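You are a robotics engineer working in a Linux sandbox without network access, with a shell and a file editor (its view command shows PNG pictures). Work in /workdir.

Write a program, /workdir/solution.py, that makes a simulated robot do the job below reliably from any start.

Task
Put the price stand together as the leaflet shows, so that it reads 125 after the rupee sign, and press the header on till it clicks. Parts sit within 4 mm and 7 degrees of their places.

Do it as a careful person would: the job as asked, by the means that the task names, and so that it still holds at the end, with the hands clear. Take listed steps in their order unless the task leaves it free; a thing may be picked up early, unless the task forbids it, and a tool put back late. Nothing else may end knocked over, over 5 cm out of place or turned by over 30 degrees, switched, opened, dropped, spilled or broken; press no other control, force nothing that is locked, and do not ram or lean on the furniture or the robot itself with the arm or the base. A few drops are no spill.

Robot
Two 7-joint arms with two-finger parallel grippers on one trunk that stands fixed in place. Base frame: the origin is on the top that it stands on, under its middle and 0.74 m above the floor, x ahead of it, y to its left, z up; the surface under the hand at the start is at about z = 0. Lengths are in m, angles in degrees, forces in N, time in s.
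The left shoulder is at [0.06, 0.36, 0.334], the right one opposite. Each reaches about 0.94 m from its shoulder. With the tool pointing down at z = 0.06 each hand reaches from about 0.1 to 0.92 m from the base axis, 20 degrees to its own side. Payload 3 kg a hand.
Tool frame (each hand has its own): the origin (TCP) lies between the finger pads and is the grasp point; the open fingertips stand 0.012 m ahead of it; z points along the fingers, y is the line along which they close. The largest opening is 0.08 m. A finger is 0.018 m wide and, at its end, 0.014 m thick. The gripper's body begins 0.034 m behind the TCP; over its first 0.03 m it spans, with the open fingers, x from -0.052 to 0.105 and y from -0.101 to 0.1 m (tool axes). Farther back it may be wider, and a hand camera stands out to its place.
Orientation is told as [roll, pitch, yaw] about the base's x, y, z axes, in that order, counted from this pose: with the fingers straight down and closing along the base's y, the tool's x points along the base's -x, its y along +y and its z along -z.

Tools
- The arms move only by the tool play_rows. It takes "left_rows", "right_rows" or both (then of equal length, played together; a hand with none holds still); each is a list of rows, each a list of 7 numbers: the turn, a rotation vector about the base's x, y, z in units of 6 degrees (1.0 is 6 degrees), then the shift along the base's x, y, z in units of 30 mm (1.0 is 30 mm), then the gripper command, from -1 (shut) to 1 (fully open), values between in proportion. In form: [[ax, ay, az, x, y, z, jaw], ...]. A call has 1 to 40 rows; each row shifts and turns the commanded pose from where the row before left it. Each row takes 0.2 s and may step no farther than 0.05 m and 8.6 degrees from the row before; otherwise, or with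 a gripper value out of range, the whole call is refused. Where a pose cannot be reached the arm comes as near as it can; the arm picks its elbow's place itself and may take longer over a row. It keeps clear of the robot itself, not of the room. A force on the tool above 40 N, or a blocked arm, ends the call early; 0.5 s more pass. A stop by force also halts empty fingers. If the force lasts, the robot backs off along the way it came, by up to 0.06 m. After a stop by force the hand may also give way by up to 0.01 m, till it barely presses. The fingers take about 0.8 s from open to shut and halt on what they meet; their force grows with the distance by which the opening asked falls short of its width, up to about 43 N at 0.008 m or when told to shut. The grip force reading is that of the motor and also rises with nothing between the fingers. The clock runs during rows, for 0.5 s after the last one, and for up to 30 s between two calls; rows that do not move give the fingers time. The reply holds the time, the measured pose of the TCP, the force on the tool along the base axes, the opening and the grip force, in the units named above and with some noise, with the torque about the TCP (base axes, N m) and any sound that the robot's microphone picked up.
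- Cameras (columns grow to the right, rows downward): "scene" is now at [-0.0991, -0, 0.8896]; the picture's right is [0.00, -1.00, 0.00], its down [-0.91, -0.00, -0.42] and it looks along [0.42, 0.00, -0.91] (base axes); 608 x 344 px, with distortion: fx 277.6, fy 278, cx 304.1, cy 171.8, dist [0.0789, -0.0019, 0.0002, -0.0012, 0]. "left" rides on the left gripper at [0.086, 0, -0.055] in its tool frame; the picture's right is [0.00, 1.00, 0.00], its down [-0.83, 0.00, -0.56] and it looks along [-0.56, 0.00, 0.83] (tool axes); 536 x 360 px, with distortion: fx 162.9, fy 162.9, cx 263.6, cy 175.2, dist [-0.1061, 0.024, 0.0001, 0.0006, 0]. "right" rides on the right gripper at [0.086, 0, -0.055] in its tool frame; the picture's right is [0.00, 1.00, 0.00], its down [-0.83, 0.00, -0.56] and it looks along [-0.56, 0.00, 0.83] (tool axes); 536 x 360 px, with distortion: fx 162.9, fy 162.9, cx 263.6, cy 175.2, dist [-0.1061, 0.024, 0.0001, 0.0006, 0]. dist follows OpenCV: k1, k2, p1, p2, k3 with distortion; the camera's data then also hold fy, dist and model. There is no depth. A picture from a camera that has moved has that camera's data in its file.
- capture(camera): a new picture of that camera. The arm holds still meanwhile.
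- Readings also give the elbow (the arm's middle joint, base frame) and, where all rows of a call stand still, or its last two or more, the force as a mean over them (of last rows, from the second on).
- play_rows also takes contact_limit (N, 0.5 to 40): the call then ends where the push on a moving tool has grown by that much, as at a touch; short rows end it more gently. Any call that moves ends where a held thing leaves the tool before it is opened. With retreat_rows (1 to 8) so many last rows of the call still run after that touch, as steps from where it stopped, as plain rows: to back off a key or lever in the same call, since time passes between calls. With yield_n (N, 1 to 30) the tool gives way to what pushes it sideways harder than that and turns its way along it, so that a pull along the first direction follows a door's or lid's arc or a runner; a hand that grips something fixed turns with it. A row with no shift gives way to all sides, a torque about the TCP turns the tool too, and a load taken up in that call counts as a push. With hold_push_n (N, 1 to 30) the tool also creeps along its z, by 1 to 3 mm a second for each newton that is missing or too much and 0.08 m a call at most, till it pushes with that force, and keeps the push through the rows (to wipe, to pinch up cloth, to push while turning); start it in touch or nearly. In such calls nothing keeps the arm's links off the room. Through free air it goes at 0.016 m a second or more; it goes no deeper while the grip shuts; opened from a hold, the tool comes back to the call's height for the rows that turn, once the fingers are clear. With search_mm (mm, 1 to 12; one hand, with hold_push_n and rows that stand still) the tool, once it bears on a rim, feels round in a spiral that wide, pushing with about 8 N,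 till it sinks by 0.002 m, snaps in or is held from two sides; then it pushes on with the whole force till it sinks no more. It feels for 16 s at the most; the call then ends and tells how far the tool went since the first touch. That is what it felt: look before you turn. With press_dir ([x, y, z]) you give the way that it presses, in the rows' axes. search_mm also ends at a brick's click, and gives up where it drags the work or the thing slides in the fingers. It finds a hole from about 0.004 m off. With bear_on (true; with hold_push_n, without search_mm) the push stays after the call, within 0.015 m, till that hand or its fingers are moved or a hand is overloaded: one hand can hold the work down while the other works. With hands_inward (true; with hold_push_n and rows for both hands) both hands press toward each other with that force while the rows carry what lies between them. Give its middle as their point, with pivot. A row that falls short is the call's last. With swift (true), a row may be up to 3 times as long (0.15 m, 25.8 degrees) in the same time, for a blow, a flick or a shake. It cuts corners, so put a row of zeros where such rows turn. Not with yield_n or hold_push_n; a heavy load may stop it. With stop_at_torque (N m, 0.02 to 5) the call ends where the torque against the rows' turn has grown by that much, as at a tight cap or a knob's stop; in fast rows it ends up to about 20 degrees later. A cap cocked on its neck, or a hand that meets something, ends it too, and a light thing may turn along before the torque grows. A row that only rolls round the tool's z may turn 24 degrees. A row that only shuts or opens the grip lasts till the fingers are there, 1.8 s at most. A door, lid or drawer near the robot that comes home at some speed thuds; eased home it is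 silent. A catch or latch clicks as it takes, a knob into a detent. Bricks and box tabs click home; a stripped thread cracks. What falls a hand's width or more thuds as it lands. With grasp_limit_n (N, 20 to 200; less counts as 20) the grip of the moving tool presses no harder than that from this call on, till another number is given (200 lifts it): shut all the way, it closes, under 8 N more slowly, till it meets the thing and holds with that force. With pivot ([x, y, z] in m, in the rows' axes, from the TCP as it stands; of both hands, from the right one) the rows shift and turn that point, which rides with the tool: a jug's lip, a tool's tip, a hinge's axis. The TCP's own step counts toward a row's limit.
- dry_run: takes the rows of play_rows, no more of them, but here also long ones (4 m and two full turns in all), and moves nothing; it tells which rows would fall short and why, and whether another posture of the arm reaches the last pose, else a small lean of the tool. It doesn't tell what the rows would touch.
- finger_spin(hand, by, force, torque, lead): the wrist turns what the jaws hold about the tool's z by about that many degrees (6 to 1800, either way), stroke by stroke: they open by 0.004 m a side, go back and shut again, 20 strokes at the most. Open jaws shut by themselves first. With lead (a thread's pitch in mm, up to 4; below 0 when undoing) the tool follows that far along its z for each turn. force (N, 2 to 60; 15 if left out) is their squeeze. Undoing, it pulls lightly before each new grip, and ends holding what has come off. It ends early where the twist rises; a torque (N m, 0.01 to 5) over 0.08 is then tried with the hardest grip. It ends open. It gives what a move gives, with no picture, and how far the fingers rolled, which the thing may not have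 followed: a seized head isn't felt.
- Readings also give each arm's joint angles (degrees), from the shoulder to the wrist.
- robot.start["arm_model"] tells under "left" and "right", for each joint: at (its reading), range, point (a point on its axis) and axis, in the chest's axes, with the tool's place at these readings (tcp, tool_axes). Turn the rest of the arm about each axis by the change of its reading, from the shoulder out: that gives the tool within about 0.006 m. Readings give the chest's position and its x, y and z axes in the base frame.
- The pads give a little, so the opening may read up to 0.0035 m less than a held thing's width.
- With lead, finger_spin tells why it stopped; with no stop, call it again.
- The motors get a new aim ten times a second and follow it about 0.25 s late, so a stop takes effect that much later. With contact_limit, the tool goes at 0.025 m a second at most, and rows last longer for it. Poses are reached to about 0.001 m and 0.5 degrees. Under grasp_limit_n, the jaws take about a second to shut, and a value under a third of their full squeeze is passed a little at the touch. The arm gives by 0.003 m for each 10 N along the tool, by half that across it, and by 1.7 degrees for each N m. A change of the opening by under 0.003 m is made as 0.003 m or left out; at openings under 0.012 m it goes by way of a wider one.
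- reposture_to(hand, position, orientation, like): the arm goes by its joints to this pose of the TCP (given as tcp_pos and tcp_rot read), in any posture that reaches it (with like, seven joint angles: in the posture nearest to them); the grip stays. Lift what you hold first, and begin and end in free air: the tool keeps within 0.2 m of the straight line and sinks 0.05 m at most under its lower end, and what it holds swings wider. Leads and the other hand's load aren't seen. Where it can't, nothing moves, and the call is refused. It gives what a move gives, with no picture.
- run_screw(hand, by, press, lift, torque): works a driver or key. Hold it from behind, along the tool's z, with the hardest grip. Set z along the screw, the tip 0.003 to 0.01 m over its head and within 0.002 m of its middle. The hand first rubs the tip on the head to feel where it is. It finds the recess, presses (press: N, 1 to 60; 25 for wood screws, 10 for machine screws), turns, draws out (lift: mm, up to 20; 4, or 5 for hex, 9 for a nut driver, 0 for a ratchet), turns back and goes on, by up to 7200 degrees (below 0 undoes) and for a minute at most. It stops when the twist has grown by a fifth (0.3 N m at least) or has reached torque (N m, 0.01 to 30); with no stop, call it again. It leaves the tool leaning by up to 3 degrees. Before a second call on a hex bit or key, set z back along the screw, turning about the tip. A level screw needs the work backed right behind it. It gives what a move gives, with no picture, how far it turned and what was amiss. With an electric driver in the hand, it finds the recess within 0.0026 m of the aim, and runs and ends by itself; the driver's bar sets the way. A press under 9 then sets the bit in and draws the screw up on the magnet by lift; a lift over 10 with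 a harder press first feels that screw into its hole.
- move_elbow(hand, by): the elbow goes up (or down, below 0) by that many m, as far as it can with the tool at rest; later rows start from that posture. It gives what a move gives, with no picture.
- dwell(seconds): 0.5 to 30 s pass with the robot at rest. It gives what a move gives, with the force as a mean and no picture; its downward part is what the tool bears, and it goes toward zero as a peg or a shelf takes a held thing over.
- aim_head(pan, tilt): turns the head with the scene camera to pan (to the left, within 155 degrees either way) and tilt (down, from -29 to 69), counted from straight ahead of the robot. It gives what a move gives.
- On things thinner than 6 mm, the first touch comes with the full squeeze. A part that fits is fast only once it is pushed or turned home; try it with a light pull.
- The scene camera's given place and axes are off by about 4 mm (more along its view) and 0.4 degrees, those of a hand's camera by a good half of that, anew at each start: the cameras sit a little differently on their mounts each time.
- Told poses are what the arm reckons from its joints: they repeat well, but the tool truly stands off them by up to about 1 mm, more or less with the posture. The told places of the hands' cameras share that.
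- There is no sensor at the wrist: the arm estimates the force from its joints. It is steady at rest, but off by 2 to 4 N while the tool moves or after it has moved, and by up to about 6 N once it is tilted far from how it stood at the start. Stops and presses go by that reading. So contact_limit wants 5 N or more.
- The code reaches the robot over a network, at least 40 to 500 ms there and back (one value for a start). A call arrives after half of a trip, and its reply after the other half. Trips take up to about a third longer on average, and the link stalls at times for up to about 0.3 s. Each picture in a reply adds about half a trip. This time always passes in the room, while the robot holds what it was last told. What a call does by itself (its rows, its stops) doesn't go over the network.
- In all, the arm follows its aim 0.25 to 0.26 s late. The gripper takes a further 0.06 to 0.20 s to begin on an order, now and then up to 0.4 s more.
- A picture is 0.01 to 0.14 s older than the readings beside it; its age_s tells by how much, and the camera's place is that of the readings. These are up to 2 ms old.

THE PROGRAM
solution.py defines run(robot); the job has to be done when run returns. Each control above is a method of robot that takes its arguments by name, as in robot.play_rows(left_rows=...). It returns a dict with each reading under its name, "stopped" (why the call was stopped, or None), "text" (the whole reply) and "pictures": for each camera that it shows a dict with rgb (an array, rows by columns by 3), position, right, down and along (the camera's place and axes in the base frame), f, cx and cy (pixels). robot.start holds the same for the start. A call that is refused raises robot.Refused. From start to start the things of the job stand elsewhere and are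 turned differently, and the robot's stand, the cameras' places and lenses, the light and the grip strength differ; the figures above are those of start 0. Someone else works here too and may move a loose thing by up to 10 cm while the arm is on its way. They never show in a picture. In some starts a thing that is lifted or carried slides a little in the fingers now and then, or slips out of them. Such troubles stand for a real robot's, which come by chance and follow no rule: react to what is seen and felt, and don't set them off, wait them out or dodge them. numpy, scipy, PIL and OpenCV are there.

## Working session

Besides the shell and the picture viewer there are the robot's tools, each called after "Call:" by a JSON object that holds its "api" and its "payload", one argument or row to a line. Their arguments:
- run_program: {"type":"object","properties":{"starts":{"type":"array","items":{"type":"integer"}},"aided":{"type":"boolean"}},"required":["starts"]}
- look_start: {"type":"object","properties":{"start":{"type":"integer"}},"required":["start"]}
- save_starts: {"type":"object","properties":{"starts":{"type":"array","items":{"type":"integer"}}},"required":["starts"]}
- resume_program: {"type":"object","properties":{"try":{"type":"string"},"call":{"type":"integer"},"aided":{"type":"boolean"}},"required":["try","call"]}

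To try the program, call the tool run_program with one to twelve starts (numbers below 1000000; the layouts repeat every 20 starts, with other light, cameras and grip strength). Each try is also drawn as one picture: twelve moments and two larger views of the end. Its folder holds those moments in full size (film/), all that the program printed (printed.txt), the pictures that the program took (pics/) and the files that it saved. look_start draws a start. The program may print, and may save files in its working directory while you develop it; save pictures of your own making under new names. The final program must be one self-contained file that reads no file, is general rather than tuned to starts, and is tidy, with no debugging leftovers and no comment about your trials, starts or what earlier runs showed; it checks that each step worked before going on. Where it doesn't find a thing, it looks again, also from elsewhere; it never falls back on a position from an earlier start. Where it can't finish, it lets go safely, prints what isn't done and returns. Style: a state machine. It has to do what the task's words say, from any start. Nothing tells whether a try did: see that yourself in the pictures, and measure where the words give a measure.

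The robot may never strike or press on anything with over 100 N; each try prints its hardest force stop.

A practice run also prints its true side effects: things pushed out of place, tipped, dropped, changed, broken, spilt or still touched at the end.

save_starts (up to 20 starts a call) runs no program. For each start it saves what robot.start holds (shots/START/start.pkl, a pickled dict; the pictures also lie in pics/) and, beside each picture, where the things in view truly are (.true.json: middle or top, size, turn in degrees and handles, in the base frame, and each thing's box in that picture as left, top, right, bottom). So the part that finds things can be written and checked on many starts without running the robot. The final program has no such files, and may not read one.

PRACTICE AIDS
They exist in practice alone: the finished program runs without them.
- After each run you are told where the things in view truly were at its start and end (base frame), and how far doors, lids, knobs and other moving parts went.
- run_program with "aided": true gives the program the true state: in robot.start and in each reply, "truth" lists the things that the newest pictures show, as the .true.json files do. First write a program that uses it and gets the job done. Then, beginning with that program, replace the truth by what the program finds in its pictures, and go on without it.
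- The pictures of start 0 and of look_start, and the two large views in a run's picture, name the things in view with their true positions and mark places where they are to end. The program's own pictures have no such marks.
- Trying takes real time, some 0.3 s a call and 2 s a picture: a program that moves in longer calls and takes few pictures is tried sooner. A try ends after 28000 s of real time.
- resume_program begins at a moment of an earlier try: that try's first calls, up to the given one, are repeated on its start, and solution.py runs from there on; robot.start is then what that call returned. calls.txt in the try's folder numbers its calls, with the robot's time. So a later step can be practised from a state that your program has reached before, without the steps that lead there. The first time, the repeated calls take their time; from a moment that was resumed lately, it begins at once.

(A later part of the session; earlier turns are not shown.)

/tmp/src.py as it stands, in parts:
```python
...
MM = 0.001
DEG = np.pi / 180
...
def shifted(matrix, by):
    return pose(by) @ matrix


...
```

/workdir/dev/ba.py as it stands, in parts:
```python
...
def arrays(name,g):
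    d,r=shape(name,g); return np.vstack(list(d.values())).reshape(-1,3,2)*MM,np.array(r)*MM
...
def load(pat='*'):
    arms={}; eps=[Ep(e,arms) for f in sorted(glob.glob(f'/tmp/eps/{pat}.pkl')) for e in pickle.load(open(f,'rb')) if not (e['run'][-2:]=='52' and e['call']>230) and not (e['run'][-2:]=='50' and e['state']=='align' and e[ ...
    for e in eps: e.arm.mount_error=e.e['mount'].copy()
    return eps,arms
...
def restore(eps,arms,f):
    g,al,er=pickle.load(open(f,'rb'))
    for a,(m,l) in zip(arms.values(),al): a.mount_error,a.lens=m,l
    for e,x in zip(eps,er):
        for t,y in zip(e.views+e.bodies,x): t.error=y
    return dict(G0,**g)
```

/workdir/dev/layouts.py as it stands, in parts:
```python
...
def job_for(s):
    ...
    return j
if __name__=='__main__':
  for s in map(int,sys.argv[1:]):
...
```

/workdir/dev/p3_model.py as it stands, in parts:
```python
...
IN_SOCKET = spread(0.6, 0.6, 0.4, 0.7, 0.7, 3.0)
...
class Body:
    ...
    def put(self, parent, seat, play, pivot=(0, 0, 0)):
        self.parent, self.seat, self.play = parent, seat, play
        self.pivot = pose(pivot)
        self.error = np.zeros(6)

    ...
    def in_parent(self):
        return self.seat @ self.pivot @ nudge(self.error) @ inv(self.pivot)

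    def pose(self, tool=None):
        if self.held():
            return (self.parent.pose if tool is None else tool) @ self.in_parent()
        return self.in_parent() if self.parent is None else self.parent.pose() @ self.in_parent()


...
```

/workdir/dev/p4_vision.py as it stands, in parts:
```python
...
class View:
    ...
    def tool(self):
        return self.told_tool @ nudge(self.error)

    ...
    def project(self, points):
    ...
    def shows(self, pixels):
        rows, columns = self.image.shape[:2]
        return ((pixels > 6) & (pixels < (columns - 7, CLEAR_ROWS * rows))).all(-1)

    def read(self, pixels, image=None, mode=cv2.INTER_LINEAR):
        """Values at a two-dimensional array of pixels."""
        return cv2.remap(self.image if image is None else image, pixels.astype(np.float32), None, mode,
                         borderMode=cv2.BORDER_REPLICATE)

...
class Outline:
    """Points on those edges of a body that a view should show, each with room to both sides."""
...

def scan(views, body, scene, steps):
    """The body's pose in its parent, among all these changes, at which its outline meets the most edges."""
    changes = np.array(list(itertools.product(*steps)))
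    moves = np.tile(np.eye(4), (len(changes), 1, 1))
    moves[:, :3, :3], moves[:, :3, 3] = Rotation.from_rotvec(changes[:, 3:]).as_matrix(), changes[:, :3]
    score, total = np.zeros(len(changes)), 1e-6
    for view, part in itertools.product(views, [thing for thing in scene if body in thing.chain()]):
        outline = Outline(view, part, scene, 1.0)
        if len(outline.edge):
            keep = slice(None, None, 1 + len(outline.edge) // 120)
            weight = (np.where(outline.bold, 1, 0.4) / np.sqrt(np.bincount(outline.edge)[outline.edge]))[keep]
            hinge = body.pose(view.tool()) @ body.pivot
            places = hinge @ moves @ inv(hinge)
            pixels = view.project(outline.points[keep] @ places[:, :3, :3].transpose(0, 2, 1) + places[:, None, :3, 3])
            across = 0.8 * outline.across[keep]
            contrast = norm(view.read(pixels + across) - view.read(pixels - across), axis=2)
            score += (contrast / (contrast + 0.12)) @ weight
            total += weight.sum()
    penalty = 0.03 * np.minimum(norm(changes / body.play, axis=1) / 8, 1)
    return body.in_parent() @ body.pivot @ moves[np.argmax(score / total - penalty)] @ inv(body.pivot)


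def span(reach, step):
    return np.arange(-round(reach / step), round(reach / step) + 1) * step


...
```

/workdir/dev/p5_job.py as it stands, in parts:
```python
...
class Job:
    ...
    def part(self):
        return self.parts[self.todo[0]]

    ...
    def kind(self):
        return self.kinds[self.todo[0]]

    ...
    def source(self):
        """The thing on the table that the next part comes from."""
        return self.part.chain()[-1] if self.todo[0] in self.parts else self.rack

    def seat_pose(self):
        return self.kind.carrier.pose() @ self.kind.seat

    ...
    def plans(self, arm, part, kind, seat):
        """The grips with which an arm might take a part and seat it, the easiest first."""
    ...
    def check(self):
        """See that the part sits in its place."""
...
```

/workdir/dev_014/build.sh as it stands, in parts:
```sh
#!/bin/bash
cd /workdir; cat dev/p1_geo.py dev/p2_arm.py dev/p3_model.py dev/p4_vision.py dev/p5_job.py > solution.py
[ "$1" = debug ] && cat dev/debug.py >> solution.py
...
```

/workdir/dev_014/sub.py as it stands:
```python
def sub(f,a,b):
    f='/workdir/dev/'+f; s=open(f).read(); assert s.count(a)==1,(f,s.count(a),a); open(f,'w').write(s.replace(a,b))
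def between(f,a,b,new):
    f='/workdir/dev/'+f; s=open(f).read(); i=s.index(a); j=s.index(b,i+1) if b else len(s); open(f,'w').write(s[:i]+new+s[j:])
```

```bash
cd /workdir; cat > /tmp/why2.py <<'E'
import sys; a=sys.argv[1:]; sys.argv=sys.argv[:1]
s=open('/workdir/dev/layouts.py').read(); exec(s[:s.index("if __name__")])
for it in a:
    s,name=it.split(':'); j=job_for(int(s))
    while j.todo[0]!=name: j.part.put(j.kind.carrier,j.kind.seat,IN_SOCKET); j.todo.pop(0)
    h=j.source(); seat=h.seat; print(it)
    for r in(.015,.028,.04):
        o=[]
        for ang in range(-180,180,30):
            h.seat=shifted(seat,(r*np.cos(ang*DEG),r*np.sin(ang*DEG),0)); p=[(x[0].cost,arm.side[0]) for arm in(j.arm,j.idle) for x in [j.plans(arm,j.part,j.kind,j.seat_pose())] if x]
            if p: o.append('%d:%s%.1f'%(ang,min(p)[1],min(p)[0]))
        print('  ',r,*o,flush=True)
E
(python /tmp/why2.py 8:5 13:5 16:5 > /tmp/l1 & python /tmp/why2.py 2:5 2:2 19:rupee >/tmp/l2; wait); cat /tmp/l1 /tmp/l2
```

```text
8:5
   0.015
   0.028 -60:r3.7 -30:r2.2
   0.04 -120:l1.2 -90:l0.2 -60:l0.7 -30:r2.1 0:r1.5 30:r1.1
13:5
   0.015 -120:r3.8 -90:r3.7 -60:r2.3 -30:r2.1 0:r2.0 30:r3.1
   0.028 -120:l1.3 -90:l0.8 -60:l0.3 -30:l0.3 0:l1.3 30:r1.6
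   0.04 -150:l1.3 -120:l0.3 -90:l0.3 -60:l0.3 -30:l0.3 0:l0.3 30:r1.4
16:5
   0.015 -90:r3.5 -60:r2.2 -30:r2.0 0:r1.8 30:r2.6
   0.028 -90:l1.2 -60:l0.2 -30:l0.2 0:l0.2 30:r1.4 60:r2.6
   0.04 -120:l0.2 -90:l0.2 -60:l0.2 -30:l0.2 0:l0.2 30:r1.0 60:r1.1
2:5
   0.015
   0.028 -180:l0.1 -150:l0.1 150:l1.1
   0.04 -180:l0.1 -150:l0.1 -120:l0.1
2:2
   0.015 -120:l2.6 -90:r2.1 -60:l0.1 -30:l0.1 0:l0.1 30:l0.1 60:l2.1
   0.028 -150:l2.6 -120:l1.6 -90:l1.1 -60:l0.1 -30:l0.1 0:l0.1 30:l1.1
   0.04 -150:l1.6 -120:l1.6 -90:l0.1 -60:l0.1 -30:l0.1 0:l0.1
19:rupee
   0.015
   0.028
   0.04
```

```bash
cd /workdir
cat > /tmp/e3.py <<'E'
exec(open('/workdir/dev/sub.py').read())
between('p4_vision.py','def scan(','def span(','''def scan(view, body, scene, start, drops, rolls=(0.0,)):
    """How well the picture shows the body at each drop and roll from a pose in its parent, and those poses."""
    seats = [pose((0, 0, 0)) @ start @ body.pivot @ pose((0, 0, -drop), roll=roll) @ inv(body.pivot)
             for drop, roll in itertools.product(drops, rolls)]
    now, before = body.in_parent(), (body.seat, body.error)
    body.seat, body.error = start, np.zeros(6)
    outline, place = Outline(view, body, scene, 1.0), body.pose(view.tool())
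    body.seat, body.error = before
    if not len(outline.edge):
        return np.zeros(len(seats)), seats
    moves = place @ inv(start) @ np.array(seats) @ inv(place)
    pixels = view.project(outline.points @ moves[:, :3, :3].transpose(0, 2, 1) + moves[:, None, :3, 3])
    along = outline.across[:, ::-1] * (-1, 1)
    step = sum(view.read(pixels + k * along + outline.across) - view.read(pixels + k * along - outline.across)
               for k in (-1, 0, 1)) / 3
    contrast = norm(step, axis=2) * view.shows(pixels)
    telling = np.minimum(np.abs(outline.gain @ place[:3, 2]) * MM, 0.4) / np.bincount(outline.edge)[outline.edge] ** 0.8
    return (contrast / (contrast + 0.05)) @ telling / telling.sum(), seats


''')
sub('p4_vision.py','pose((0, 0, 0)) @ start','start')
sub('p4_vision.py','now, before = body.in_parent(), (body.seat, body.error)','before = body.seat, body.error')
E
python /tmp/e3.py; cat > /tmp/b4.py <<'E'
exec(open('/workdir/dev/ba.py').read())
eps,arms=load(); g=restore(eps,arms,'/tmp/ba1.pkl')
res={}
drops=np.arange(-2,32,.5)*MM
for e in eps:
    held=[b for b in e.scene if b.held()]
    if not held or e.e['state']!='align': continue
    b=held[0]
    for x in e.scene: x.boxes,x.rounding=arrays(x.name,g)
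    for v in e.views:
        v.image=np.pad(v.half.astype(np.float32),((0,70),(0,0),(0,0)))
        for s in (0,3,6,12):
            c,seats=scan(v,b,e.scene,b.in_parent(),drops-s*MM); i=c.argmax(); near=np.abs(drops)<=1*MM
            res.setdefault((b.name if b.colours[0]!='white' else 'tile',s),[]).append((drops[i]*1e3-s,c[i],c[i]-c[near].max(),0,int(e.e['run'][-2:]),e.e['call']))
        v.image=None
for k in sorted(res):
    a=np.array(res[k]); ok=np.abs(a[:,0])<1.6
    print(k,len(a),'right %d'%ok.sum(),'score',np.percentile(a[ok,1],[0,10,50]),'gain',np.percentile(a[ok,2],[0,10,50]),'sd %.2f'%a[ok,0].std(),'WRONG',a[~ok][:5,[0,2,4,5]].round(2).tolist())
E
python /tmp/b4.py
```

```text
('frame', 0) 28 right 28 score [0.73 0.74 0.76] gain [0. 0. 0.] sd 0.17 WRONG []
('frame', 3) 28 right 28 score [0.73 0.74 0.76] gain [0.12 0.14 0.2 ] sd 0.17 WRONG []
('frame', 6) 28 right 28 score [0.73 0.74 0.76] gain [0.26 0.28 0.36] sd 0.17 WRONG []
('frame', 12) 28 right 28 score [0.73 0.74 0.76] gain [0.37 0.39 0.51] sd 0.17 WRONG []
('header', 0) 20 right 20 score [0.76 0.77 0.86] gain [0. 0. 0.] sd 0.64 WRONG []
('header', 3) 20 right 20 score [0.76 0.77 0.86] gain [0.01 0.01 0.02] sd 0.64 WRONG []
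('header', 6) 20 right 20 score [0.76 0.77 0.86] gain [0.07 0.07 0.09] sd 0.64 WRONG []
('header', 12) 20 right 20 score [0.76 0.77 0.86] gain [0.24 0.26 0.32] sd 0.64 WRONG []
('stem', 0) 44 right 43 score [0.45 0.74 0.83] gain [0. 0. 0.] sd 0.23 WRONG [[-2.0, 0.0, 50.0, 58.0]]
('stem', 3) 44 right 40 score [0.72 0.76 0.84] gain [0.18 0.26 0.38] sd 0.22 WRONG [[-3.5, 0.0, 50.0, 58.0], [-3.5, 0.0, 50.0, 58.0], [-3.5, 0.0, 50.0, 58.0], [-4.0, 0.0, 50.0, 58.0]]
('stem', 6) 44 right 40 score [0.72 0.76 0.84] gain [0.15 0.31 0.45] sd 0.22 WRONG [[-3.5, 0.17, 50.0, 58.0], [-6.5, 0.0, 50.0, 58.0], [-3.5, 0.04, 50.0, 58.0], [-4.0, 0.03, 50.0, 58.0]]
('stem', 12) 44 right 40 score [0.72 0.76 0.84] gain [0.39 0.46 0.66] sd 0.22 WRONG [[-3.5, 0.67, 50.0, 58.0], [-6.5, 0.59, 50.0, 58.0], [-3.5, 0.53, 50.0, 58.0], [-4.0, 0.6, 50.0, 58.0]]
('tile', 0) 146 right 145 score [0.62 0.78 0.87] gain [0. 0. 0.] sd 0.28 WRONG [[6.0, 0.01, 58.0, 244.0]]
('tile', 3) 146 right 145 score [0.62 0.78 0.87] gain [0.01 0.14 0.27] sd 0.28 WRONG [[6.0, 0.04, 58.0, 244.0]]
('tile', 6) 146 right 144 score [0.62 0.78 0.87] gain [0.06 0.23 0.41] sd 0.28 WRONG [[-7.0, 0.0, 47.0, 225.0], [-8.0, 0.08, 58.0, 244.0]]
('tile', 12) 146 right 141 score [0.67 0.78 0.87] gain [0.08 0.35 0.45] sd 0.27 WRONG [[-7.0, 0.29, 47.0, 225.0], [-12.0, 0.0, 47.0, 225.0], [-12.5, 0.0, 47.0, 225.0], [-13.0, 0.0, 58.0, 244.0], [-13.0, 0.0, 58.0, 244.0]]
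```

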